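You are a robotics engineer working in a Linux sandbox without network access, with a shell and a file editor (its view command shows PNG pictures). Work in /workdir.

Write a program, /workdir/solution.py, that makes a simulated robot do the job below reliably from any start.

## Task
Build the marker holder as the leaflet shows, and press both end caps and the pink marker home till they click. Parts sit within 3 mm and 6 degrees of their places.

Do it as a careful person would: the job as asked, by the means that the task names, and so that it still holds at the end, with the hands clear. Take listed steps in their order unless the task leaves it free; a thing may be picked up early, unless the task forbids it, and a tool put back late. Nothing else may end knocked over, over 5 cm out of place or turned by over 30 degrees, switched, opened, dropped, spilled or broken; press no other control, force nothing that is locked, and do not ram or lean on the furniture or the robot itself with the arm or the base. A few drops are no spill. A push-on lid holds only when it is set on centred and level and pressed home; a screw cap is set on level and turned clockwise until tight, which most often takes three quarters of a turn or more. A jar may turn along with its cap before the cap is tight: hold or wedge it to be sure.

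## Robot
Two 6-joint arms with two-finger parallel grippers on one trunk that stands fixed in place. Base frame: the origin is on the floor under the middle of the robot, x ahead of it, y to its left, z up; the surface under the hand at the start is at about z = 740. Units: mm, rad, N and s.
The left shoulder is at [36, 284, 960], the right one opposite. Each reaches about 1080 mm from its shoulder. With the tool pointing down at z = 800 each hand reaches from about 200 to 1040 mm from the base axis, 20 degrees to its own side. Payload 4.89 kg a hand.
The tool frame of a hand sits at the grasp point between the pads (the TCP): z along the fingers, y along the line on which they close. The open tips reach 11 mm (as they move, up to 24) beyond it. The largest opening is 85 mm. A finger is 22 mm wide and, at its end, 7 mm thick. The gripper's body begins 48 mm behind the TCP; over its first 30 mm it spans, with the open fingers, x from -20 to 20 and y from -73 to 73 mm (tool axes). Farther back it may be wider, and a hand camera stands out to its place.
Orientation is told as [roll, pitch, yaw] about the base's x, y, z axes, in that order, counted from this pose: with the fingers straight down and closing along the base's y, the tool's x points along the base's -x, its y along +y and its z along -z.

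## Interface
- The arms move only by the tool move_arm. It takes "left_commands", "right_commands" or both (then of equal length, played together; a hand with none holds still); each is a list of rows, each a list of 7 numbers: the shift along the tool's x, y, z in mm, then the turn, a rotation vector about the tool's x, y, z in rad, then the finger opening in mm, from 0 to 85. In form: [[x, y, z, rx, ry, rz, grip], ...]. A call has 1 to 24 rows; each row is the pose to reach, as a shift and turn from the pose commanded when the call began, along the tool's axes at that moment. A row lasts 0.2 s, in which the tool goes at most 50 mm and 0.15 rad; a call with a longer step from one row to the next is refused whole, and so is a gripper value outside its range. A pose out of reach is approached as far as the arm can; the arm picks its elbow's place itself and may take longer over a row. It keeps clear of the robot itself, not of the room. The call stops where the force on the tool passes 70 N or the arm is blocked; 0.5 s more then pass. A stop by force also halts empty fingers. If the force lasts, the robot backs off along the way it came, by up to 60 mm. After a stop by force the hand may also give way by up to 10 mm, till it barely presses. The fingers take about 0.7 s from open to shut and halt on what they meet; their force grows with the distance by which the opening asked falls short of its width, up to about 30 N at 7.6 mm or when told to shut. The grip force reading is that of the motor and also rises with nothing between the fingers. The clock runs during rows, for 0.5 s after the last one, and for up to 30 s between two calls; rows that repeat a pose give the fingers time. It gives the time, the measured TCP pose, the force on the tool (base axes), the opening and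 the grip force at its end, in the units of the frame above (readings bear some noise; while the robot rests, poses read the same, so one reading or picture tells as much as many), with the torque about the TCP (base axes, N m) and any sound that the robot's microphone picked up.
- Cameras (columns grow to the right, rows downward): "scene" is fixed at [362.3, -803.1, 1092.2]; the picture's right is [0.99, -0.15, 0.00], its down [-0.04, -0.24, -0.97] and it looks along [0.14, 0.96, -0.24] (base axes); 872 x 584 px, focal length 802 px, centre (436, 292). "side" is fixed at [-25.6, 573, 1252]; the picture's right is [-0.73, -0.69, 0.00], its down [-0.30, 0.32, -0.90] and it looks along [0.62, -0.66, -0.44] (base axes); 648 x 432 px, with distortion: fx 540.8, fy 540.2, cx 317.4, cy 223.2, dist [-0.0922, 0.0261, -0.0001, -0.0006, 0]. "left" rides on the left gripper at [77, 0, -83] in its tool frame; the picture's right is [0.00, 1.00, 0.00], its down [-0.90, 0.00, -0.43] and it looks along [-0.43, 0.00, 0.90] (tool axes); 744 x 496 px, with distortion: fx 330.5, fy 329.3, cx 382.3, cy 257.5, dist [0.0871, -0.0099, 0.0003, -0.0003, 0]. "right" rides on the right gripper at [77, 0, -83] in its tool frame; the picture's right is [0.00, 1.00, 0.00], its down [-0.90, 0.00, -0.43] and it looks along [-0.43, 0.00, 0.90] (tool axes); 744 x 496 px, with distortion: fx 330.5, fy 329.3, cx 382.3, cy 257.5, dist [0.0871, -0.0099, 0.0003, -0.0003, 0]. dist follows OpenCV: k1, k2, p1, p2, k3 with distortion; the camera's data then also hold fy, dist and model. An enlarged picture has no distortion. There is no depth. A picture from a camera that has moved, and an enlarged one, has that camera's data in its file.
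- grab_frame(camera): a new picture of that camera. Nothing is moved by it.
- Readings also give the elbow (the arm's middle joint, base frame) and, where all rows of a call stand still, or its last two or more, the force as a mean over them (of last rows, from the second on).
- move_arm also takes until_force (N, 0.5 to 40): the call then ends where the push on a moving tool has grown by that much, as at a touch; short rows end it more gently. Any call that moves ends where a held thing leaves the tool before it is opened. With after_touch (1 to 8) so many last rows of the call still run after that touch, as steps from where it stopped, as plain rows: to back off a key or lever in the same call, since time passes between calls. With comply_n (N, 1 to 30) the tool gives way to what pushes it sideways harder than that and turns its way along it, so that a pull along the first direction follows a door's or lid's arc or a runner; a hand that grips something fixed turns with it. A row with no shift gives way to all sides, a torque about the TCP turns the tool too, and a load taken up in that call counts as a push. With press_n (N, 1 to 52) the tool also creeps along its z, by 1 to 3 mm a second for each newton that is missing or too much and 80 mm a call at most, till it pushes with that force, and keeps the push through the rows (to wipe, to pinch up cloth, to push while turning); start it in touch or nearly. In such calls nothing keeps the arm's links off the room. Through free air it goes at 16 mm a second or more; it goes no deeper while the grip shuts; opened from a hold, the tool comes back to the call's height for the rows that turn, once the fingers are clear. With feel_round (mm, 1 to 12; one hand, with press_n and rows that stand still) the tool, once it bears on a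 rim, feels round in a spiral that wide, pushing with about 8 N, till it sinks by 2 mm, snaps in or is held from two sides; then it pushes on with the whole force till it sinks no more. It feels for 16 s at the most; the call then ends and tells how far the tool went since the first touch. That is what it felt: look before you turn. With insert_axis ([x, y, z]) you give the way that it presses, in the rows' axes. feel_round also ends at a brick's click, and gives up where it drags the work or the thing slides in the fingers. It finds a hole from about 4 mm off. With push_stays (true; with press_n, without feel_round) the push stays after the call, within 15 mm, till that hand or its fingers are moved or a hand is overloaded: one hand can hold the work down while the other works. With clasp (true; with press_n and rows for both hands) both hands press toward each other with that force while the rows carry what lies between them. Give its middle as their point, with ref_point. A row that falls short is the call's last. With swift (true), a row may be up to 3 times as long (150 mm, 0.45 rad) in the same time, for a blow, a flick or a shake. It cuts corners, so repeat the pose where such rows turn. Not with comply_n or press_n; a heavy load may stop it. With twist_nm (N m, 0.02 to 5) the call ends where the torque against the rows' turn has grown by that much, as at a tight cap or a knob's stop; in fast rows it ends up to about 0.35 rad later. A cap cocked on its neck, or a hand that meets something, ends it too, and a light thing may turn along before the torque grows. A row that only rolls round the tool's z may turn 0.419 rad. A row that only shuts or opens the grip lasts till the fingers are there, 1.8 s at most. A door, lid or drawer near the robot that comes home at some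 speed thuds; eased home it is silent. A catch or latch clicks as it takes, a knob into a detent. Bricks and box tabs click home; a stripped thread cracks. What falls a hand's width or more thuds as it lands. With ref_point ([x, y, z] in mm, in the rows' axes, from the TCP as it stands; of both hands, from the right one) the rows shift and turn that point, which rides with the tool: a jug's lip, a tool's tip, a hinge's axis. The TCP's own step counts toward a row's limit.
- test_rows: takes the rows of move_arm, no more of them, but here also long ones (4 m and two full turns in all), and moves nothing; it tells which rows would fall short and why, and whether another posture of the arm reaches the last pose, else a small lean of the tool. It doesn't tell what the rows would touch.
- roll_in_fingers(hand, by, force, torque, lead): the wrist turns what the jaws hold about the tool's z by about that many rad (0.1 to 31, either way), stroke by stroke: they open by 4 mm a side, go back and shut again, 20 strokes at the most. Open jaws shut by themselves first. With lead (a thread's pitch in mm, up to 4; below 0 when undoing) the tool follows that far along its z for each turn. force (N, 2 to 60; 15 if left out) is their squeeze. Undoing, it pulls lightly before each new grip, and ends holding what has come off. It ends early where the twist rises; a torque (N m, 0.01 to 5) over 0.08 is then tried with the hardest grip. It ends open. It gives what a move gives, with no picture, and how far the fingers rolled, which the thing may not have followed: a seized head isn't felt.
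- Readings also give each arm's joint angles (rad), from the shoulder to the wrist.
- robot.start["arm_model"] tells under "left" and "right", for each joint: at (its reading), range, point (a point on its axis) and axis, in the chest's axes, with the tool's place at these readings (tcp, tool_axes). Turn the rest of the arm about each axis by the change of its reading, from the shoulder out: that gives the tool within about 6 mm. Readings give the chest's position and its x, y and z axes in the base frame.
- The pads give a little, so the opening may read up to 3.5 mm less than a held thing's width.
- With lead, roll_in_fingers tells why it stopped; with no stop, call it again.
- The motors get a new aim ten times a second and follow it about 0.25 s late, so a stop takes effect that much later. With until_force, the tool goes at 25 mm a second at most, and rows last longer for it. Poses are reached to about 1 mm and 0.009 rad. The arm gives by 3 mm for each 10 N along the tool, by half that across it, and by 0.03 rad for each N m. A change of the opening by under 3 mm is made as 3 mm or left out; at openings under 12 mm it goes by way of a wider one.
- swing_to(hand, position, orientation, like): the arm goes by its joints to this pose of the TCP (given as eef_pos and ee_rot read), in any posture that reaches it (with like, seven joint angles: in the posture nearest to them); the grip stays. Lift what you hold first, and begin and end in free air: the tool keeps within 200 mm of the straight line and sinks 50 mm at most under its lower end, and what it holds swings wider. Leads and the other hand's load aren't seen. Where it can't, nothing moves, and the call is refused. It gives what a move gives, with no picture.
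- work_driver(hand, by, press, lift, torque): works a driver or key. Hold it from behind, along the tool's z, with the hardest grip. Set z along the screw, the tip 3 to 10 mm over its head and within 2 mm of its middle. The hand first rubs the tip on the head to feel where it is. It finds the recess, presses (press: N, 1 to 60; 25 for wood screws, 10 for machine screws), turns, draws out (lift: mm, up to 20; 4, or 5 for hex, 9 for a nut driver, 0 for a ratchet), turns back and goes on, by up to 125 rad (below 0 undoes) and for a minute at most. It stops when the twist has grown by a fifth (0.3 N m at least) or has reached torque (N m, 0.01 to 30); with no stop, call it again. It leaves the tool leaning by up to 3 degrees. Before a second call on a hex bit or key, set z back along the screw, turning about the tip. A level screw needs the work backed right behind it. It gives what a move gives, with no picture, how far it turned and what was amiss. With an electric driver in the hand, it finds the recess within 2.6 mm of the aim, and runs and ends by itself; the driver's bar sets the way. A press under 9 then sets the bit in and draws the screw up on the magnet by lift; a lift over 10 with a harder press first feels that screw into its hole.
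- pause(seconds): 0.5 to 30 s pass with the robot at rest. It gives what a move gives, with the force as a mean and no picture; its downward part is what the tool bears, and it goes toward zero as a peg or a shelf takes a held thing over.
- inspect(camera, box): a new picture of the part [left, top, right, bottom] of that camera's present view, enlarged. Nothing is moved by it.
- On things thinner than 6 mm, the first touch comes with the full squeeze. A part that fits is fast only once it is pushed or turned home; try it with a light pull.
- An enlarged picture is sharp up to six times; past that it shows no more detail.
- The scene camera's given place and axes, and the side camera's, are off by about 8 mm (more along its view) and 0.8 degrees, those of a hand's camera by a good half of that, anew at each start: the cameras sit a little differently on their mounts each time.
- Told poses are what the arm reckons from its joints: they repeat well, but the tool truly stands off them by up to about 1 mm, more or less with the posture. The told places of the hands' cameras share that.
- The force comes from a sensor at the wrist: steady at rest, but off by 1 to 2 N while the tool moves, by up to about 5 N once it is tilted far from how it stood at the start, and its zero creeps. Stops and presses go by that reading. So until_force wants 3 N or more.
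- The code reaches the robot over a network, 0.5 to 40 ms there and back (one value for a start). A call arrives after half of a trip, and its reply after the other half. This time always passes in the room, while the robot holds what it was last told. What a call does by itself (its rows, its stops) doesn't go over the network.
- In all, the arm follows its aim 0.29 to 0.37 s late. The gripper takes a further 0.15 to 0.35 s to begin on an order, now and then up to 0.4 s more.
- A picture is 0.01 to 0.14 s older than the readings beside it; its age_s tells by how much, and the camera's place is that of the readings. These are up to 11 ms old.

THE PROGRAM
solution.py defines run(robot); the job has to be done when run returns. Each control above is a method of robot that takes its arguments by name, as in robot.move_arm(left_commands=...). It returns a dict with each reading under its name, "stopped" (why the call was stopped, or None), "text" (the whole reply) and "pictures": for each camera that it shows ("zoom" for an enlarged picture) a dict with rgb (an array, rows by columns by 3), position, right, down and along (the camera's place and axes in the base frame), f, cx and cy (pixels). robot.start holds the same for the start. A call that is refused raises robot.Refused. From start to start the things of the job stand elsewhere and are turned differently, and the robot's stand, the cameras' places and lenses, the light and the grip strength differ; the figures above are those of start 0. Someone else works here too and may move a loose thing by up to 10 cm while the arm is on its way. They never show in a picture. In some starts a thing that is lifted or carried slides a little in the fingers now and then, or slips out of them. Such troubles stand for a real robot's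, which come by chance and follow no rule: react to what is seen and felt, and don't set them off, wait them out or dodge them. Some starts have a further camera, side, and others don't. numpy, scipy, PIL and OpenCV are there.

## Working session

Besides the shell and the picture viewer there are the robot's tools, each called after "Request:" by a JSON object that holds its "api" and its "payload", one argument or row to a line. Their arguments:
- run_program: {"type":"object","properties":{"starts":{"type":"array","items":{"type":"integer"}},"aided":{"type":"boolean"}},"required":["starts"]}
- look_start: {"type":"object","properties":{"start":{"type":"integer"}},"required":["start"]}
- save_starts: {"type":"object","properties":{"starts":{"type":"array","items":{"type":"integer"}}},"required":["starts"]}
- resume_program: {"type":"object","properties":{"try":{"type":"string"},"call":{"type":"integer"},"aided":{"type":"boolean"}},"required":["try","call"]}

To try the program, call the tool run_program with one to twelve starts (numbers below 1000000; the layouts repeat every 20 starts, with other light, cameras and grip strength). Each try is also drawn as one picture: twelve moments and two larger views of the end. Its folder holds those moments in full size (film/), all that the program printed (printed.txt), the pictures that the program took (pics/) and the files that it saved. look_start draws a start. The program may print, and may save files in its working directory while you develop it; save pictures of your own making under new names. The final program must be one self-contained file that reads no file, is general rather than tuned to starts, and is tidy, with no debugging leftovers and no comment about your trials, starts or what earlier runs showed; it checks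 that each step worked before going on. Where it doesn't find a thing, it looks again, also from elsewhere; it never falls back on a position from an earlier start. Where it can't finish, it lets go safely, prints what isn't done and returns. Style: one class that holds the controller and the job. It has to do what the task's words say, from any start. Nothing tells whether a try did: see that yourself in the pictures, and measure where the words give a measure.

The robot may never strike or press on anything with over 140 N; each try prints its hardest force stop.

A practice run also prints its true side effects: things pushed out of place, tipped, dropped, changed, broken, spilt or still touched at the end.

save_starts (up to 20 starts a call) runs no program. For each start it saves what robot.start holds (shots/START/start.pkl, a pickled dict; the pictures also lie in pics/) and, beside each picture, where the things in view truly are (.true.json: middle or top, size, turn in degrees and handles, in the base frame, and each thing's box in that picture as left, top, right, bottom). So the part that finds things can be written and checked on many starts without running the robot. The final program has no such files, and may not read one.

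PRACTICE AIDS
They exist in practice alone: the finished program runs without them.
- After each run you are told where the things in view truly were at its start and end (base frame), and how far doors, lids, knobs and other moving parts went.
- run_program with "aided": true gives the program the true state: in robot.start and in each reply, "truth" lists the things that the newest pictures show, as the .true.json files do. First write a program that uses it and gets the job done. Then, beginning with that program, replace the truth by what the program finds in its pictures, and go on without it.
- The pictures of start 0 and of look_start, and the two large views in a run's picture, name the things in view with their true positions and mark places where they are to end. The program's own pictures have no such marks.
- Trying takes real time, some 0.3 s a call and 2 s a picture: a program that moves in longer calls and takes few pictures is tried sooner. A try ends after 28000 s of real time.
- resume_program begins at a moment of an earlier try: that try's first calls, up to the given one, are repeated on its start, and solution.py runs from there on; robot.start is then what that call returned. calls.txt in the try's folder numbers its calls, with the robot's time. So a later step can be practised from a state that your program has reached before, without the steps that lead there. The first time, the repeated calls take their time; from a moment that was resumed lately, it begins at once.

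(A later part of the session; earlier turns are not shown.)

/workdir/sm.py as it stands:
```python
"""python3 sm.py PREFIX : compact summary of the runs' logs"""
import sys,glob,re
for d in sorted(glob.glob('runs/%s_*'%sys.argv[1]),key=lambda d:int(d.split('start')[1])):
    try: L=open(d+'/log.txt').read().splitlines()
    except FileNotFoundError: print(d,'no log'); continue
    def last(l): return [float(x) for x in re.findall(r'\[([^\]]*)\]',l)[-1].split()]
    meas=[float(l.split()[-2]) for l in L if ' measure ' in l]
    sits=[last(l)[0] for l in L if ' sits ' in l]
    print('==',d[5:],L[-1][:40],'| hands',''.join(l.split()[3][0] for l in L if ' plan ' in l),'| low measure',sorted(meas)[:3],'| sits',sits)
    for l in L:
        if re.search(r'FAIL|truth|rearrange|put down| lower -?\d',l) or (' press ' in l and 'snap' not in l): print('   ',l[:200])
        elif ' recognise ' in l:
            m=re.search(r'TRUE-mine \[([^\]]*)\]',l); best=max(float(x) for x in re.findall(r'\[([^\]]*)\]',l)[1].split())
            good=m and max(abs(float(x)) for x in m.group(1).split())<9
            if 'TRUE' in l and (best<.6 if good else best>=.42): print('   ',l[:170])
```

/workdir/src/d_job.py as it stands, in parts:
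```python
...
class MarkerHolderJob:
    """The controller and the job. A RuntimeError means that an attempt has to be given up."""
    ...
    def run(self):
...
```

Request:
{"api": "run_program", "payload": {
  "starts": [212,213,214,215,216,217,218,219],
  "aided": false
}}

```text
start 212: the program ran to its end; ended at 376 s after 374 calls; force stops 0; side effects: none; picture: runs/032_start212/film.png
truly, at the start (base frame, mm): holder base middle [484.0, -27.0, 806.0], turned -80.0 degrees; coil spring middle [394.0, -6.0, 758.0], turned 140.0 degrees; coil spring middle [600.0, 204.0, 758.0], turned -44.0 degrees; blue carriage middle [348.0, 284.0, 752.0], turned 95.0 degrees; red bridge middle [482.0, -207.0, 745.0], turned -162.0 degrees; end cap middle [621.0, 137.0, 747.0], turned -160.0 degrees; end cap middle [308.0, -99.0, 747.0], turned -139.0 degrees; pink marker middle [386.0, 98.0, 808.0], turned -120.0 degrees; sensor amplifier middle [548.0, -335.0, 748.0], turned -10.0 degrees; holder leaflet middle [751.0, 63.0, 873.0], turned -90.0 degrees; brown mailer left lid wing middle [543.0, -436.0, 741.0], turned to 0.0 degrees (shut 90.0, open 0.0); peg board middle [411.0, 141.0, 757.0], turned -120.0 degrees; mailer leaflet middle [797.0, -530.0, 873.0], turned -90.0 degrees; brown mailer left back ear middle [467.0, -432.0, 741.0], turned to 0.0 degrees (shut 90.0, open 0.0); brown mailer tuck flap middle [614.0, -530.0, 741.0], turned to -0.0 degrees (shut 90.0, open 0.0); brown mailer left inner wall middle [394.0, -358.0, 741.0], turned to -0.0 degrees (shut 90.0, open 0.0)
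truly, at the end (base frame, mm): holder base middle [485.0, -27.0, 806.0], turned -80.0 degrees; coil spring middle [489.0, -57.0, 792.0], turned 104.0 degrees; coil spring middle [480.0, 2.0, 792.0], turned -80.0 degrees; blue carriage middle [485.0, -27.0, 822.0], turned -81.0 degrees; red bridge middle [485.0, -27.0, 857.0], turned 99.0 degrees; end cap middle [480.0, 2.0, 870.0], turned -160.0 degrees; end cap middle [490.0, -57.0, 870.0], turned -142.0 degrees; pink marker middle [485.0, -27.0, 874.0], turned -122.0 degrees; pinion middle [398.0, 560.0, 755.0], turned -90.0 degrees; brown mailer middle [394.0, -530.0, 741.0], turned -90.0 degrees; brown mailer front wall middle [320.0, -530.0, 741.0], turned to 0.0 degrees (shut 90.0, open 0.0); brown mailer back wall middle [469.0, -530.0, 741.0], turned to -0.0 degrees (shut 90.0, open 0.0); brown mailer left outer wall middle [394.0, -420.0, 741.0], turned to -0.0 degrees (shut 90.0, open 0.0); brown mailer left front ear middle [321.0, -432.0, 741.0], turned to -0.0 degrees (shut 90.0, open 0.0); brown mailer right outer wall middle [394.0, -640.0, 741.0], turned to -0.0 degrees (shut 90.0, open 0.0); brown mailer right front ear middle [321.0, -628.0, 741.0], turned to -0.0 degrees (shut 90.0, open 0.0)
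truly, parts that move: brown mailer left lid wing turns from 90 (shut) to 0 (open) degrees: 0 at the start, 0 to 0 on the way, 0 at the end; brown mailer left back ear turns from 90 (shut) to 0 (open) degrees: 0 at the start, 0 to 0 on the way, 0 at the end; brown mailer tuck flap turns from 90 (shut) to 0 (open) degrees: -0 at the start, -0 to -0 on the way, -0 at the end; brown mailer left inner wall turns from 90 (shut) to 0 (open) degrees: -0 at the start, -0 to -0 on the way, -0 at the end; brown mailer front wall turns from 90 (shut) to 0 (open) degrees: 0 at the start, 0 to 0 on the way, 0 at the end; brown mailer back wall turns from 90 (shut) to 0 (open) degrees: -0 at the start, -0 to -0 on the way, -0 at the end; brown mailer left outer wall turns from 90 (shut) to 0 (open) degrees: -0 at the start, -0 to -0 on the way, -0 at the end; brown mailer left front ear turns from 90 (shut) to 0 (open) degrees: -0 at the start, -0 to -0 on the way, -0 at the end
The marker holder is built.

start 213: the program ran to its end; ended at 365 s after 358 calls; force stops 0; side effects: none; picture: runs/032_start213/film.png
truly, at the start (base frame, mm): holder base middle [461.0, -94.0, 806.0], turned -94.0 degrees; coil spring middle [386.0, 214.0, 758.0], turned -174.0 degrees; coil spring middle [516.0, 0.0, 758.0], turned 172.0 degrees; blue carriage middle [328.0, -140.0, 752.0], turned -1.0 degrees; red bridge middle [397.0, 67.0, 745.0], turned 161.0 degrees; end cap middle [465.0, -194.0, 747.0], turned -155.0 degrees; end cap middle [381.0, -289.0, 747.0], turned 160.0 degrees; pink marker middle [516.0, 167.0, 808.0], turned -73.0 degrees; sensor amplifier middle [548.0, -385.0, 748.0], turned -10.0 degrees; peg board middle [502.0, 213.0, 757.0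], turned -73.0 degrees; brown mailer left lid wing middle [543.0, -486.0, 741.0], turned to 0.0 degrees (shut 90.0, open 0.0); mailer leaflet middle [797.0, -580.0, 873.0], turned -90.0 degrees; brown mailer left back ear middle [467.0, -482.0, 741.0], turned to 0.0 degrees (shut 90.0, open 0.0); holder leaflet middle [689.0, -101.0, 873.0], turned -84.0 degrees; brown mailer tuck flap middle [614.0, -580.0, 741.0], turned to -0.0 degrees (shut 90.0, open 0.0); brown mailer lid middle [543.0, -580.0, 741.0], turned to -0.0 degrees (shut 90.0, open 0.0)
truly, at the end (base frame, mm): holder base middle [461.0, -94.0, 806.0], turned -94.0 degrees; coil spring middle [459.0, -124.0, 792.0], turned -140.0 degrees; coil spring middle [463.0, -64.0, 792.0], turned -130.0 degrees; blue carriage middle [461.0, -94.0, 822.0], turned 86.0 degrees; red bridge middle [461.0, -94.0, 857.0], turned -94.0 degrees; end cap middle [463.0, -64.0, 870.0], turned 160.0 degrees; end cap middle [459.0, -124.0, 870.0], turned 160.0 degrees; pink marker middle [461.0, -94.0, 874.0], turned -74.0 degrees; pinion middle [398.0, 510.0, 755.0], turned -90.0 degrees; brown mailer left outer wall middle [394.0, -470.0, 741.0], turned to -0.0 degrees (shut 90.0, open 0.0); brown mailer middle [394.0, -580.0, 741.0], turned -90.0 degrees; brown mailer left front ear middle [321.0, -482.0, 741.0], turned to -0.0 degrees (shut 90.0, open 0.0); brown mailer left wall top middle [394.0, -439.0, 741.0], turned to -0.0 degrees (shut 90.0, open 0.0); brown mailer front wall middle [320.0, -580.0, 741.0], turned to 0.0 degrees (shut 90.0, open 0.0); brown mailer left back ear middle [467.0, -482.0, 741.0], turned to 0.0 degrees (shut 90.0, open 0.0); brown mailer back wall middle [469.0, -580.0, 741.0],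 turned to -0.0 degrees (shut 90.0, open 0.0)
truly, parts that move: brown mailer left lid wing turns from 90 (shut) to 0 (open) degrees: 0 at the start, 0 to 0 on the way, 0 at the end; brown mailer left back ear turns from 90 (shut) to 0 (open) degrees: 0 at the start, 0 to 0 on the way, 0 at the end; brown mailer tuck flap turns from 90 (shut) to 0 (open) degrees: -0 at the start, -0 to -0 on the way, -0 at the end; brown mailer lid turns from 90 (shut) to 0 (open) degrees: -0 at the start, -0 to -0 on the way, -0 at the end; brown mailer left outer wall turns from 90 (shut) to 0 (open) degrees: -0 at the start, -0 to -0 on the way, -0 at the end; brown mailer left front ear turns from 90 (shut) to 0 (open) degrees: -0 at the start, -0 to -0 on the way, -0 at the end; brown mailer left wall top turns from 90 (shut) to 0 (open) degrees: -0 at the start, -0 to -0 on the way, -0 at the end; brown mailer front wall turns from 90 (shut) to 0 (open) degrees: 0 at the start, 0 to 0 on the way, 0 at the end
The marker holder is built.

start 214: the program ran to its end; ended at 371 s after 371 calls; force stops 0; side effects: none; picture: runs/032_start214/film.png
truly, at the start (base frame, mm): holder base middle [376.0, 8.0, 806.0], turned -110.0 degrees; coil spring middle [437.0, 324.0, 758.0], turned 52.0 degrees; coil spring middle [458.0, 155.0, 758.0], turned -86.0 degrees; blue carriage middle [469.0, 257.0, 752.0], turned -97.0 degrees; red bridge middle [573.0, 17.0, 745.0], turned 116.0 degrees; end cap middle [470.0, 53.0, 747.0], turned 79.0 degrees; end cap middle [472.0, -120.0, 747.0], turned 154.0 degrees; pink marker middle [563.0, 157.0, 808.0], turned -76.0 degrees; peg board middle [551.0, 205.0, 757.0], turned -76.0 degrees; sensor amplifier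 middle [548.0, -335.0, 748.0], turned -10.0 degrees; holder leaflet middle [761.0, 32.0, 873.0], turned -91.0 degrees; brown mailer left lid wing middle [543.0, -436.0, 741.0], turned to 0.0 degrees (shut 90.0, open 0.0); brown mailer left inner wall middle [394.0, -358.0, 741.0], turned to -0.0 degrees (shut 90.0, open 0.0); brown mailer left back ear middle [467.0, -432.0, 741.0], turned to 0.0 degrees (shut 90.0, open 0.0); brown mailer left wall top middle [394.0, -389.0, 741.0], turned to -0.0 degrees (shut 90.0, open 0.0); brown mailer left outer wall middle [394.0, -420.0, 741.0], turned to -0.0 degrees (shut 90.0, open 0.0)
truly, at the end (base frame, mm): holder base middle [376.0, 8.0, 806.0], turned -110.0 degrees; coil spring middle [367.0, -20.0, 792.0], turned 107.0 degrees; coil spring middle [387.0, 36.0, 792.0], turned -49.0 degrees; blue carriage middle [376.0, 8.0, 822.0], turned -110.0 degrees; red bridge middle [376.0, 8.0, 857.0], turned -110.0 degrees; end cap middle [387.0, 36.0, 870.0], turned 108.0 degrees; end cap middle [366.0, -20.0, 870.0], turned 146.0 degrees; pink marker middle [376.0, 8.0, 874.0], turned -76.0 degrees; pinion middle [398.0, 560.0, 755.0], turned -90.0 degrees; brown mailer middle [394.0, -530.0, 741.0], turned -90.0 degrees; brown mailer front wall middle [319.0, -530.0, 741.0], turned to 0.0 degrees (shut 90.0, open 0.0); brown mailer back wall middle [469.0, -530.0, 741.0], turned to -0.0 degrees (shut 90.0, open 0.0); brown mailer left outer wall middle [394.0, -420.0, 741.0], turned to -0.0 degrees (shut 90.0, open 0.0); brown mailer left front ear middle [321.0, -432.0, 741.0], turned to -0.0 degrees (shut 90.0, open 0.0); brown mailer right outer wall middle [394.0, -640.0, 741.0], turned to -0.0 degrees (shut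 90.0, open 0.0); brown mailer right front ear middle [321.0, -628.0, 741.0], turned to -0.0 degrees (shut 90.0, open 0.0)
truly, parts that move: brown mailer left lid wing turns from 90 (shut) to 0 (open) degrees: 0 at the start, 0 to 0 on the way, 0 at the end; brown mailer left inner wall turns from 90 (shut) to 0 (open) degrees: -0 at the start, -0 to -0 on the way, -0 at the end; brown mailer left back ear turns from 90 (shut) to 0 (open) degrees: 0 at the start, 0 to 0 on the way, 0 at the end; brown mailer left wall top turns from 90 (shut) to 0 (open) degrees: -0 at the start, -0 to -0 on the way, -0 at the end; brown mailer left outer wall turns from 90 (shut) to 0 (open) degrees: -0 at the start, -0 to -0 on the way, -0 at the end; brown mailer back wall turns from 90 (shut) to 0 (open) degrees: -0 at the start, -0 to -0 on the way, -0 at the end; brown mailer right outer wall turns from 90 (shut) to 0 (open) degrees: -0 at the start, -0 to -0 on the way, -0 at the end; brown mailer right back ear turns from 90 (shut) to 0 (open) degrees: 0 at the start, 0 to 0 on the way, 0 at the end
The marker holder is built.

start 215: the program ran to its end; ended at 392 s after 389 calls; force stops 0; side effects: none; picture: runs/032_start215/film.png
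truly, at the start (base frame, mm): holder base middle [462.0, -82.0, 806.0], turned 29.0 degrees; coil spring middle [409.0, -208.0, 758.0], turned -130.0 degrees; coil spring middle [418.0, 172.0, 758.0], turned 56.0 degrees; blue carriage middle [343.0, 72.0, 752.0], turned -125.0 degrees; red bridge middle [601.0, -189.0, 745.0], turned 118.0 degrees; end cap middle [344.0, -36.0, 747.0], turned -127.0 degrees; end cap middle [467.0, -319.0, 747.0], turned -135.0 degrees; pink marker middle [504.0, 81.0, 808.0], turned -89.0 degrees; peg board middle [503.0, 130.0, 757.0], turned -89.0 degrees; sensor amplifier middle [548.0, -485.0, 748.0], turned -10.0 degrees; holder leaflet middle [768.0, -3.0, 873.0], turned -93.0 degrees; scrap tray middle [518.0, 350.0, 754.0], turned -90.0 degrees; brown mailer left lid wing middle [543.0, -586.0, 741.0], turned to 0.0 degrees (shut 90.0, open 0.0); brown mailer left back ear middle [467.0, -582.0, 741.0], turned to 0.0 degrees (shut 90.0, open 0.0); mailer leaflet middle [797.0, -680.0, 873.0], turned -90.0 degrees; brown mailer left inner wall middle [394.0, -508.0, 741.0], turned to -0.0 degrees (shut 90.0, open 0.0)
truly, at the end (base frame, mm): holder base middle [462.0, -83.0, 806.0], turned 29.0 degrees; coil spring middle [489.0, -67.0, 792.0], turned -135.0 degrees; coil spring middle [437.0, -97.0, 792.0], turned 71.0 degrees; blue carriage middle [463.0, -83.0, 822.0], turned -151.0 degrees; red bridge middle [463.0, -83.0, 857.0], turned -151.0 degrees; end cap middle [489.0, -68.0, 870.0], turned -127.0 degrees; end cap middle [436.0, -97.0, 870.0], turned -136.0 degrees; pink marker middle [463.0, -83.0, 874.0], turned -89.0 degrees; brown mailer left inner wall middle [394.0, -508.0, 741.0], turned to -0.0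 degrees (shut 90.0, open 0.0); brown mailer left wall top middle [394.0, -539.0, 741.0], turned to -0.0 degrees (shut 90.0, open 0.0); brown mailer left outer wall middle [394.0, -570.0, 741.0], turned to -0.0 degrees (shut 90.0, open 0.0); gripper body middle [487.0, 550.0, 770.0], turned -90.0 degrees; pinion middle [398.0, 410.0, 755.0], turned -90.0 degrees; brown mailer left front ear middle [321.0, -582.0, 741.0], turned to -0.0 degrees (shut 90.0, open 0.0); brown mailer left back ear middle [467.0, -582.0, 741.0], turned to 0.0 degrees (shut 90.0, open 0.0); sensor amplifier middle [548.0, -485.0, 748.0], turned -10.0 degrees
truly, parts that move: brown mailer left lid wing turns from 90 (shut) to 0 (open) degrees: 0 at the start, 0 to 0 on the way, 0 at the end; brown mailer left back ear turns from 90 (shut) to 0 (open) degrees: 0 at the start, 0 to 0 on the way, 0 at the end; brown mailer left inner wall turns from 90 (shut) to 0 (open) degrees: -0 at the start, -0 to -0 on the way, -0 at the end; brown mailer left wall top turns from 90 (shut) to 0 (open) degrees: -0 at the start, -0 to -0 on the way, -0 at the end; brown mailer left outer wall turns from 90 (shut) to 0 (open) degrees: -0 at the start, -0 to -0 on the way, -0 at the end; brown mailer back wall turns from 90 (shut) to 0 (open) degrees: -0 at the start, -0 to -0 on the way, -0 at the end; brown mailer left front ear turns from 90 (shut) to 0 (open) degrees: -0 at the start, -0 to -0 on the way, -0 at the end; brown mailer front wall turns from 90 (shut) to 0 (open) degrees: 0 at the start, 0 to 0 on the way, 0 at the end
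The marker holder is built.

start 216: the program ran to its end; ended at 428 s after 438 calls; force stops 0; side effects: none; picture: runs/032_start216/film.png
truly, at the start (base frame, mm): holder base middle [387.0, -7.0, 806.0], turned 172.0 degrees; coil spring middle [486.0, 135.0, 758.0], turned 132.0 degrees; coil spring middle [380.0, 131.0, 758.0], turned 14.0 degrees; blue carriage middle [498.0, -122.0, 752.0], turned -77.0 degrees; red bridge middle [316.0, -124.0, 745.0], turned 24.0 degrees; end cap middle [240.0, -16.0, 747.0], turned -10.0 degrees; end cap middle [246.0, -72.0, 747.0], turned 94.0 degrees; pink marker middle [369.0, 187.0, 808.0], turned -100.0 degrees; sensor amplifier middle [498.0, -385.0, 748.0], turned -10.0 degrees; brown mailer left lid wing middle [493.0, -486.0, 741.0], turned to 0.0 degrees (shut 90.0, open 0.0); holder leaflet middle [712.0, -76.0, 873.0], turned -77.0 degrees; brown mailer left inner wall middle [344.0, -408.0, 741.0], turned to -0.0 degrees (shut 90.0, open 0.0); peg board middle [378.0, 236.0, 757.0], turned -100.0 degrees; brown mailer left back ear middle [417.0, -482.0, 741.0], turned to 0.0 degrees (shut 90.0, open 0.0); brown mailer left wall top middle [344.0, -439.0, 741.0], turned to -0.0 degrees (shut 90.0, open 0.0); scrap tray middle [468.0, 450.0, 754.0], turned -90.0 degrees
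truly, at the end (base frame, mm): holder base middle [388.0, -7.0, 806.0], turned 172.0 degrees; coil spring middle [357.0, -3.0, 792.0], turned 139.0 degrees; coil spring middle [418.0, -12.0, 792.0], turned -108.0 degrees; blue carriage middle [388.0, -7.0, 822.0], turned -8.0 degrees; red bridge middle [388.0, -7.0, 857.0], turned -8.0 degrees; end cap middle [417.0, -11.0, 870.0], turned -9.0 degrees; end cap middle [358.0, -3.0, 870.0], turned 94.0 degrees; pink marker middle [388.0, -7.0, 874.0], turned -101.0 degrees; pinion middle [348.0, 510.0, 755.0], turned -90.0 degrees; brown mailer left back ear middle [417.0, -482.0, 741.0], turned to 0.0 degrees (shut 90.0, open 0.0); brown mailer left outer wall middle [344.0, -470.0, 741.0], turned to -0.0 degrees (shut 90.0, open 0.0); brown mailer middle [344.0, -580.0, 741.0], turned -90.0 degrees; brown mailer back wall middle [419.0, -580.0, 741.0], turned to -0.0 degrees (shut 90.0, open 0.0); brown mailer left wall top middle [344.0, -439.0, 741.0], turned to -0.0 degrees (shut 90.0, open 0.0); scrap tray middle [468.0, 450.0, 754.0], turned -90.0 degrees; gripper body middle [437.0, 650.0, 770.0], turned -90.0 degrees
truly, parts that move: brown mailer left lid wing turns from 90 (shut) to 0 (open) degrees: 0 at the start, 0 to 0 on the way, 0 at the end; brown mailer left inner wall turns from 90 (shut) to 0 (open) degrees: -0 at the start, -0 to -0 on the way, -0 at the end; brown mailer left back ear turns from 90 (shut) to 0 (open) degrees: 0 at the start, 0 to 0 on the way, 0 at the end; brown mailer left wall top turns from 90 (shut) to 0 (open) degrees: -0 at the start, -0 to -0 on the way, -0 at the end; brown mailer left outer wall turns from 90 (shut) to 0 (open) degrees: -0 at the start, -0 to -0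 on the way, -0 at the end; brown mailer back wall turns from 90 (shut) to 0 (open) degrees: -0 at the start, -0 to -0 on the way, -0 at the end; brown mailer left front ear turns from 90 (shut) to 0 (open) degrees: -0 at the start, -0 to -0 on the way, -0 at the end
The marker holder is built.

start 217: the program ran to its end; ended at 389 s after 400 calls; force stops 0; side effects: none; picture: runs/032_start217/film.png
truly, at the start (base frame, mm): holder base middle [805.0, 4.0, 806.0], turned -96.0 degrees; coil spring middle [733.0, 125.0, 758.0], turned 86.0 degrees; coil spring middle [892.0, 145.0, 758.0], turned -99.0 degrees; blue carriage middle [645.0, 152.0, 752.0], turned 71.0 degrees; red bridge middle [737.0, -177.0, 745.0], turned -82.0 degrees; end cap middle [785.0, 112.0, 747.0], turned 98.0 degrees; end cap middle [674.0, -170.0, 747.0], turned 27.0 degrees; pink marker middle [837.0, 232.0, 808.0], turned -112.0 degrees; brown mailer left inner wall middle [694.0, -358.0, 741.0], turned to -0.0 degrees (shut 90.0, open 0.0); brown mailer left front ear middle [621.0, -432.0, 741.0], turned to -0.0 degrees (shut 90.0, open 0.0); brown mailer left wall top middle [694.0, -389.0, 741.0], turned to -0.0 degrees (shut 90.0, open 0.0); brown mailer left outer wall middle [694.0, -420.0, 741.0], turned to -0.0 degrees (shut 90.0, open 0.0)
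truly, at the end (base frame, mm): holder base middle [805.0, 4.0, 806.0], turned -96.0 degrees; coil spring middle [809.0, 35.0, 792.0], turned 127.0 degrees; coil spring middle [802.0, -25.0, 792.0], turned -172.0 degrees; blue carriage middle [805.0, 4.0, 822.0], turned 84.0 degrees; red bridge middle [805.0, 4.0, 857.0], turned 84.0 degrees; end cap middle [808.0, 34.0, 870.0], turned 110.0 degrees; end cap middle [802.0, -25.0, 870.0], turned 34.0 degrees; pink marker middle [805.0, 4.0, 874.0], turned -112.0 degrees; brown mailer front wall middle [619.0, -530.0, 741.0], turned to 0.0 degrees (shut 90.0, open 0.0); brown mailer left front ear middle [621.0, -432.0, 741.0], turned to -0.0 degrees (shut 90.0, open 0.0); brown mailer right front ear middle [621.0, -628.0, 741.0], turned to -0.0 degrees (shut 90.0, open 0.0)
truly, parts that move: brown mailer left inner wall turns from 90 (shut) to 0 (open) degrees: -0 at the start, -0 to -0 on the way, -0 at the end; brown mailer left front ear turns from 90 (shut) to 0 (open) degrees: -0 at the start, -0 to -0 on the way, -0 at the end; brown mailer left wall top turns from 90 (shut) to 0 (open) degrees: -0 at the start, -0 to -0 on the way, -0 at the end; brown mailer left outer wall turns from 90 (shut) to 0 (open) degrees: -0 at the start, -0 to -0 on the way, -0 at the end; brown mailer front wall turns from 90 (shut) to 0 (open) degrees: 0 at the start, 0 to 0 on the way, 0 at the end; brown mailer right front ear turns from 90 (shut) to 0 (open) degrees: -0 at the start, -0 to -0 on the way, -0 at the end; brown mailer left back ear turns from 90 (shut) to 0 (open) degrees: 0 at the start, 0 to 0 on the way, 0 at the end; brown mailer left lid wing turns from 90 (shut) to 0 (open) degrees: 0 at the start, 0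 to 0 on the way, 0 at the end
The marker holder is built.

start 218: the program ran to its end; ended at 334 s after 347 calls; force stops 0; side effects: none; picture: runs/032_start218/film.png
truly, at the start (base frame, mm): holder base middle [341.0, 22.0, 806.0], turned 70.0 degrees; coil spring middle [378.0, 211.0, 758.0], turned -98.0 degrees; coil spring middle [245.0, 173.0, 758.0], turned 160.0 degrees; blue carriage middle [546.0, 162.0, 752.0], turned -155.0 degrees; red bridge middle [381.0, -120.0, 745.0], turned 140.0 degrees; end cap middle [464.0, 8.0, 747.0], turned -54.0 degrees; end cap middle [396.0, -199.0, 747.0], turned 90.0 degrees; pink marker middle [460.0, 140.0, 808.0], turned -79.0 degrees; holder leaflet middle [719.0, -85.0, 873.0], turned -95.0 degrees; sensor amplifier middle [498.0, -385.0, 748.0], turned -10.0 degrees; peg board middle [451.0, 188.0, 757.0], turned -79.0 degrees; mailer leaflet middle [747.0, -580.0, 873.0], turned -90.0 degrees; brown mailer left lid wing middle [493.0, -486.0, 741.0], turned to 0.0 degrees (shut 90.0, open 0.0); brown mailer tuck flap middle [564.0, -580.0, 741.0], turned to -0.0 degrees (shut 90.0, open 0.0); brown mailer left back ear middle [417.0, -482.0, 741.0], turned to 0.0 degrees (shut 90.0, open 0.0); scrap tray middle [468.0, 450.0, 754.0], turned -90.0 degrees
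truly, at the end (base frame, mm): holder base middle [341.0, 22.0, 806.0], turned 70.0 degrees; coil spring middle [331.0, -6.0, 792.0], turned -77.0 degrees; coil spring middle [351.0, 51.0, 792.0], turned -173.0 degrees; blue carriage middle [341.0, 22.0, 822.0], turned -110.0 degrees; red bridge middle [341.0, 22.0, 857.0], turned -110.0 degrees; end cap middle [352.0, 50.0, 870.0], turned -80.0 degrees; end cap middle [331.0, -6.0, 870.0], turned 90.0 degrees; pink marker middle [341.0, 22.0, 874.0], turned -79.0 degrees; pinion middle [348.0, 510.0, 755.0], turned -90.0 degrees; brown mailer left back ear middle [417.0, -482.0, 741.0], turned to 0.0 degrees (shut 90.0, open 0.0); brown mailer left outer wall middle [344.0, -470.0, 741.0], turned to -0.0 degrees (shut 90.0, open 0.0); brown mailer middle [344.0, -580.0, 741.0], turned -90.0 degrees; brown mailer back wall middle [419.0, -580.0, 741.0], turned to -0.0 degrees (shut 90.0, open 0.0); brown mailer left wall top middle [344.0, -439.0, 741.0], turned to -0.0 degrees (shut 90.0, open 0.0); scrap tray middle [468.0, 450.0, 754.0], turned -90.0 degrees; gripper body middle [437.0, 650.0, 770.0], turned -90.0 degrees
truly, parts that move: brown mailer left lid wing turns from 90 (shut) to 0 (open) degrees: 0 at the start, 0 to 0 on the way, 0 at the end; brown mailer tuck flap turns from 90 (shut) to 0 (open) degrees: -0 at the start, -0 to -0 on the way, -0 at the end; brown mailer left back ear turns from 90 (shut) to 0 (open) degrees: 0 at the start, 0 to 0 on the way, 0 at the end; brown mailer left outer wall turns from 90 (shut) to 0 (open) degrees: -0 at the start, -0 to -0 on the way, -0 at the end; brown mailer back wall turns from 90 (shut) to 0 (open) degrees: -0 at the start, -0 to -0 on the way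, -0 at the end; brown mailer left inner wall turns from 90 (shut) to 0 (open) degrees: -0 at the start, -0 to -0 on the way, -0 at the end; brown mailer lid turns from 90 (shut) to 0 (open) degrees: -0 at the start, -0 to -0 on the way, -0 at the end; brown mailer right back ear turns from 90 (shut) to 0 (open) degrees: 0 at the start, 0 to 0 on the way, 0 at the end
The marker holder is built.

start 219: the program ran to its end; ended at 333 s after 334 calls; force stops 0; side effects: none; picture: runs/032_start219/film.png
truly, at the start (base frame, mm): holder base middle [376.0, 93.0, 806.0], turned -22.0 degrees; coil spring middle [480.0, 291.0, 758.0], turned 168.0 degrees; coil spring middle [570.0, 45.0, 758.0], turned 14.0 degrees; blue carriage middle [398.0, 237.0, 752.0], turned 145.0 degrees; red bridge middle [419.0, -43.0, 745.0], turned -159.0 degrees; end cap middle [578.0, 10.0, 747.0], turned 76.0 degrees; end cap middle [545.0, -153.0, 747.0], turned 63.0 degrees; pink marker middle [533.0, 101.0, 808.0], turned -77.0 degrees; peg board middle [522.0, 149.0, 757.0], turned -77.0 degrees; scrap tray middle [518.0, 450.0, 754.0], turned -90.0 degrees; sensor amplifier middle [548.0, -385.0, 748.0], turned -10.0 degrees; brown mailer left inner wall middle [394.0, -408.0, 741.0], turned to -0.0 degrees (shut 90.0, open 0.0); holder leaflet middle [753.0, -105.0, 873.0], turned -86.0 degrees; brown mailer left wall top middle [394.0, -439.0, 741.0], turned to -0.0 degrees (shut 90.0, open 0.0); pinion middle [398.0, 510.0, 755.0], turned -90.0 degrees; brown mailer left back ear middle [467.0, -482.0, 741.0], turned to 0.0 degrees (shut 90.0, open 0.0)
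truly, at the end (base frame, mm): holder base middle [376.0, 93.0, 806.0], turned -22.0 degrees; coil spring middle [348.0, 104.0, 792.0], turned -178.0 degrees; coil spring middle [404.0, 82.0, 792.0], turned -69.0 degrees; blue carriage middle [376.0, 92.0, 822.0], turned 158.0 degrees; red bridge middle [376.0, 92.0, 857.0], turned 158.0 degrees; end cap middle [404.0, 81.0, 870.0], turned 74.0 degrees; end cap middle [348.0, 104.0, 870.0], turned 64.0 degrees; pink marker middle [376.0, 92.0, 874.0], turned -77.0 degrees; pinion middle [398.0, 510.0, 755.0], turned -90.0 degrees; brown mailer left outer wall middle [394.0, -470.0, 741.0], turned to -0.0 degrees (shut 90.0, open 0.0); brown mailer middle [394.0, -580.0, 741.0], turned -90.0 degrees; brown mailer left front ear middle [321.0, -482.0, 741.0], turned to -0.0 degrees (shut 90.0, open 0.0); brown mailer left wall top middle [394.0, -439.0, 741.0], turned to -0.0 degrees (shut 90.0, open 0.0); brown mailer front wall middle [319.0, -580.0, 741.0], turned to 0.0 degrees (shut 90.0, open 0.0); brown mailer left back ear middle [467.0, -482.0, 741.0], turned to 0.0 degrees (shut 90.0, open 0.0); brown mailer back wall middle [469.0, -580.0, 741.0], turned to -0.0 degrees (shut 90.0, open 0.0)
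truly, parts that move: brown mailer left inner wall turns from 90 (shut) to 0 (open) degrees: -0 at the start, -0 to -0 on the way, -0 at the end; brown mailer left wall top turns from 90 (shut) to 0 (open) degrees: -0 at the start, -0 to -0 on the way, -0 at the end; brown mailer left back ear turns from 90 (shut) to 0 (open) degrees: 0 at the start, 0 to 0 on the way, 0 at the end; brown mailer left outer wall turns from 90 (shut) to 0 (open) degrees: -0 at the start, -0 to -0 on the way, -0 at the end; brown mailer left front ear turns from 90 (shut) to 0 (open) degrees: -0 at the start, -0 to -0 on the way, -0 at the end; brown mailer front wall turns from 90 (shut) to 0 (open) degrees: 0 at the start, 0 to 0 on the way, 0 at the end; brown mailer back wall turns from 90 (shut) to 0 (open) degrees: -0 at the start, -0 to -0 on the way, -0 at the end; brown mailer left lid wing turns from 90 (shut) to 0 (open) degrees: 0 at the start, 0 to 0 on the way, 0 at the end
The marker holder is built.
```

```bash
cd /workdir; grep -c "" runs/032_*/log.txt; grep -n "FAIL\|END\|drag\|put down" runs/032_*/log.txt | cut -c1-200; cat s.sh
```

```text
runs/032_start212/log.txt:144
runs/032_start213/log.txt:139
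runs/032_start214/log.txt:138
runs/032_start215/log.txt:156
runs/032_start216/log.txt:165
runs/032_start217/log.txt:167
runs/032_start218/log.txt:142
runs/032_start219/log.txt:125
runs/032_start212/log.txt:65:157 FAIL the carriage has slipped out of the fingers [348.07 282.39 809.99] 
runs/032_start212/log.txt:144:376 END 7 [] 
runs/032_start213/log.txt:139:365 END 7 [] 
runs/032_start214/log.txt:101:272 FAIL the cap is not where it was [472.99 -120.89 812.56] 
runs/032_start214/log.txt:138:371 END 7 [] 
runs/032_start215/log.txt:109:259 FAIL the cap does not go on [491.9 -68.24 899.58] 
runs/032_start215/log.txt:156:392 END 7 [] 
runs/032_start216/log.txt:73:195 FAIL the bridge has slipped out of the fingers [316.44 -124.95 805.16] 
runs/032_start216/log.txt:87:224 FAIL the bridge has slipped out of the fingers [316.28 -133.16 804.84] 
runs/032_start216/log.txt:165:428 END 7 [] 
runs/032_start217/log.txt:167:389 END 7 [] 
runs/032_start218/log.txt:142:334 END 7 [] 
runs/032_start219/log.txt:125:333 END 7 [] 
python3 sm.py $1 | awk '/^==/{n=0} n++<'${2:-14} | sed 's/has slipped out of the fingers/SLIP/; s/is not where it was/GONE/; s/base \[[^|]*|//' | cut -c1-190
```

```bash
cd /workdir && sed -n 88,124p runs/032_start215/log.txt | cut -c1-200; echo; sed -n 96,112p runs/032_start214/log.txt | cut -c1-200
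```

```text
217 plan cap left 0 0.0 0.0 0.0 
220 measure cap [344.9 -35.4 739.99] [-1. 0.43 -0.] 0.8 #73
223 measure cap [345.19 -35.62 740.13] [0.29 -0.22 0.14] 0.78 #74
226 measure cap [345.08 -35.67 740.27] [-0.11 -0.04 0.14] 0.78 #75
230 in hand cap [-0. 0.15 -0.42] [-0.01 0.01 -0.] [0.79] 14.1  #76
235 in hand cap [-0. 0.03 -0.05] [-0.01 0.01 -0.] [0.81] 14.1  #77
235 measure holder [463.79 -82.36 739.79] [-0.07 -0.11 0.11] 0.81 #78
237 in hand cap [-0. 0. 0.01] [-0.01 0.01 -0.] [0.79] 14.1  #79
238 lined up [-0.28 -0.43 -0.24] 568.17 
240  stopped stopped in row 7 (left hand): the force on the tool changed by as much as was asked; the c [489.6 -68.24 898.18] 
240 lower None 131.36 [-0.7, 1.7, 1.3] 
243  stopped stopped in row 7 (left hand): the force on the tool changed by as much as was asked; the c [489.2 -67.94 897.48] 
243 lower 0 130.66 [-0.6, 1.3, -0.6] 
247  stopped stopped in row 6 (left hand): the force on the tool changed by as much as was asked; the c [488.9 -68.04 897.58] 
247 lower 1.2 130.76 [0.6, 1.5, -0.4] 
251  stopped stopped in row 6 (left hand): the force on the tool changed by as much as was asked; the c [489.5 -67.84 897.88] 
251 lower -1.2 131.06 [-1.2, 1.0, -0.6] 
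255  stopped stopped in row 6 (left hand): the force on the tool changed by as much as was asked; the c [487.6 -68.04 898.78] 
255 lower 2.4 131.96 [1.3, 0.2, 0.7] 
259  stopped stopped in row 6 (left hand): the force on the tool changed by as much as was asked; the c [491.9 -68.24 899.58] 
259 lower -2.4 132.76 [0.0, 0.0, 1.7] 
259 FAIL the cap does not go on [491.9 -68.24 899.58] 
265 in hand cap [-0. 0.01 -0.03] [-0.01 0.01 -0.] [0.82] 14.1  #80
265 measure holder [463.86 -82.45 739.83] [0.07 -0.09 0.03] 0.78 #81
267 in hand cap [-0. -0.01 0.02] [-0.01 0.01 0.] [0.8] 14.1  #82
269 lined up [-0.02 0.31 0.02] 566.63 
272  stopped stopped in row 12 (left hand): the force on the tool changed by as much as was asked; the [489.32 -67.88 889.26] 
272 lower None 122.42 [0.5, 0.3, -2.0] 
274 press heard: snap 13.3 
282 measure holder [464.04 -82.48 739.86] [0.18 -0.02 0.04] 0.72 #83
282 sits cap [0.03 0.04 0.13] [0.89] #84
288 plan cap right 0 0.0 0.0 1.2 
293 measure holder [461.28 -82.36 739.92] [-2.76 0.12 0.05] 0.47 #85
297 measure holder [462.17 -80.82 739.75] [0.89 1.55 -0.17] 0.66 #86
302 measure holder [461.15 -81.61 739.51] [-1.02 -0.79 -0.24] 0.57 #87
306 measure holder [462.28 -83.28 736.84] [1.13 -1.68 -2.66] 0.51 #88
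310 measure holder [461.65 -81.26 739.76] [-0.63 2.02 2.92] 0.47 #89

265 measure holder [376.57 6.83 739.45] [0.58 0.03 -0.21] 0.67 #76
265 sits cap [-0.03 -0.01 0.27] [0.92] #77
265 plan cap left 0 0.0 0.0 0.0 
270 measure cap [471.78 -121.33 740.01] [0.26 0.24 0.01] 0.89 #78
272 measure cap [469.1 -127.24 739.99] [-2.67 -5.9 -0.01] 0.15 #79
272 FAIL the cap is not where it was [472.99 -120.89 812.56] 
280 scan ['cap'] [469.45 -120.98 1048.94] #80
280 recognise cap [397.52 -170.5 740.01] up 1.0 [0.96 0.23 0.73] dark True  #81
283 first cap #82
285 recognise cap [397.39 -170.69 740.] up 1.0 [0.86 0.24 0.74] dark True  #83
285 patch None  #84
285 plan cap left 0 0.0 0.0 0.7 
288 measure cap [397.72 -170.75 740.01] [0.32 -0.06 0.01] 0.97 #85
290 measure cap [397.59 -170.71 740.] [-0.13 0.04 -0.01] 0.84 #86
293 measure cap [397.6 -170.77 740.01] [0.01 -0.06 0.01] 0.84 #87
295 in hand cap [0. -0.08 0.16] [0.02 0.01 -0.] [0.9] 13.7  #88
299 in hand cap [0. -0.01 0.01] [0.02 0.01 0.] [0.89] 13.7  #89
```

```bash
cd /workdir && cp -r src src_bak6 && cat sub.py && cat > mkf.sh <<'EOF'
cd /workdir
cat src/a_geometry.py src/b_fit.py src/c_find.py src/d_job.py | grep -v '# DEV$' > solution.py
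printf '\n\ndef run(robot):\n    MarkerHolderJob(robot).run()\n' >> solution.py
python3 -c "import solution"
EOF
sh mkf.sh; awk 'length>120{print FILENAME": "FNR": "length}' solution.py; python3 -m pyflakes solution.py 2>&1 | head; python3 -m pycodestyle --version; wc solution.py
```

```text
def sub(f,*pairs):
    s=open(f).read()
    for a,b in zip(pairs[::2],pairs[1::2]):
        if isinstance(a,tuple):
            i=s.index(a[0]); j=s.index(a[1],i) if a[1] else len(s); s=s[:i]+b+s[j:]
        else:
            assert s.count(a)==1,(s.count(a),a); s=s.replace(a,b)
    open(f,'w').write(s)
solution.py: 205: 127
solution.py: 433: 121
solution.py: 565: 122
solution.py: 582: 124
solution.py: 881: 124
solution.py: 959: 122
solution.py: 963: 126
solution.py: 976: 126
solution.py: 1015: 126
solution.py: 1035: 122
solution.py: 1076: 122
solution.py: 1137: 122
solution.py: 1143: 122
solution.py: 1191: 121
solution.py: 1219: 122
solution.py: 1226: 123
solution.py: 1308: 136
solution.py: 1309: 126
solution.py: 1327: 128
solution.py: 1354: 123
solution.py: 1406: 126
solution.py: 1410: 123
python3.13: No module named pyflakes
 1531 10052 79422 solution.py
python3.13: No module named pycodestyle
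```

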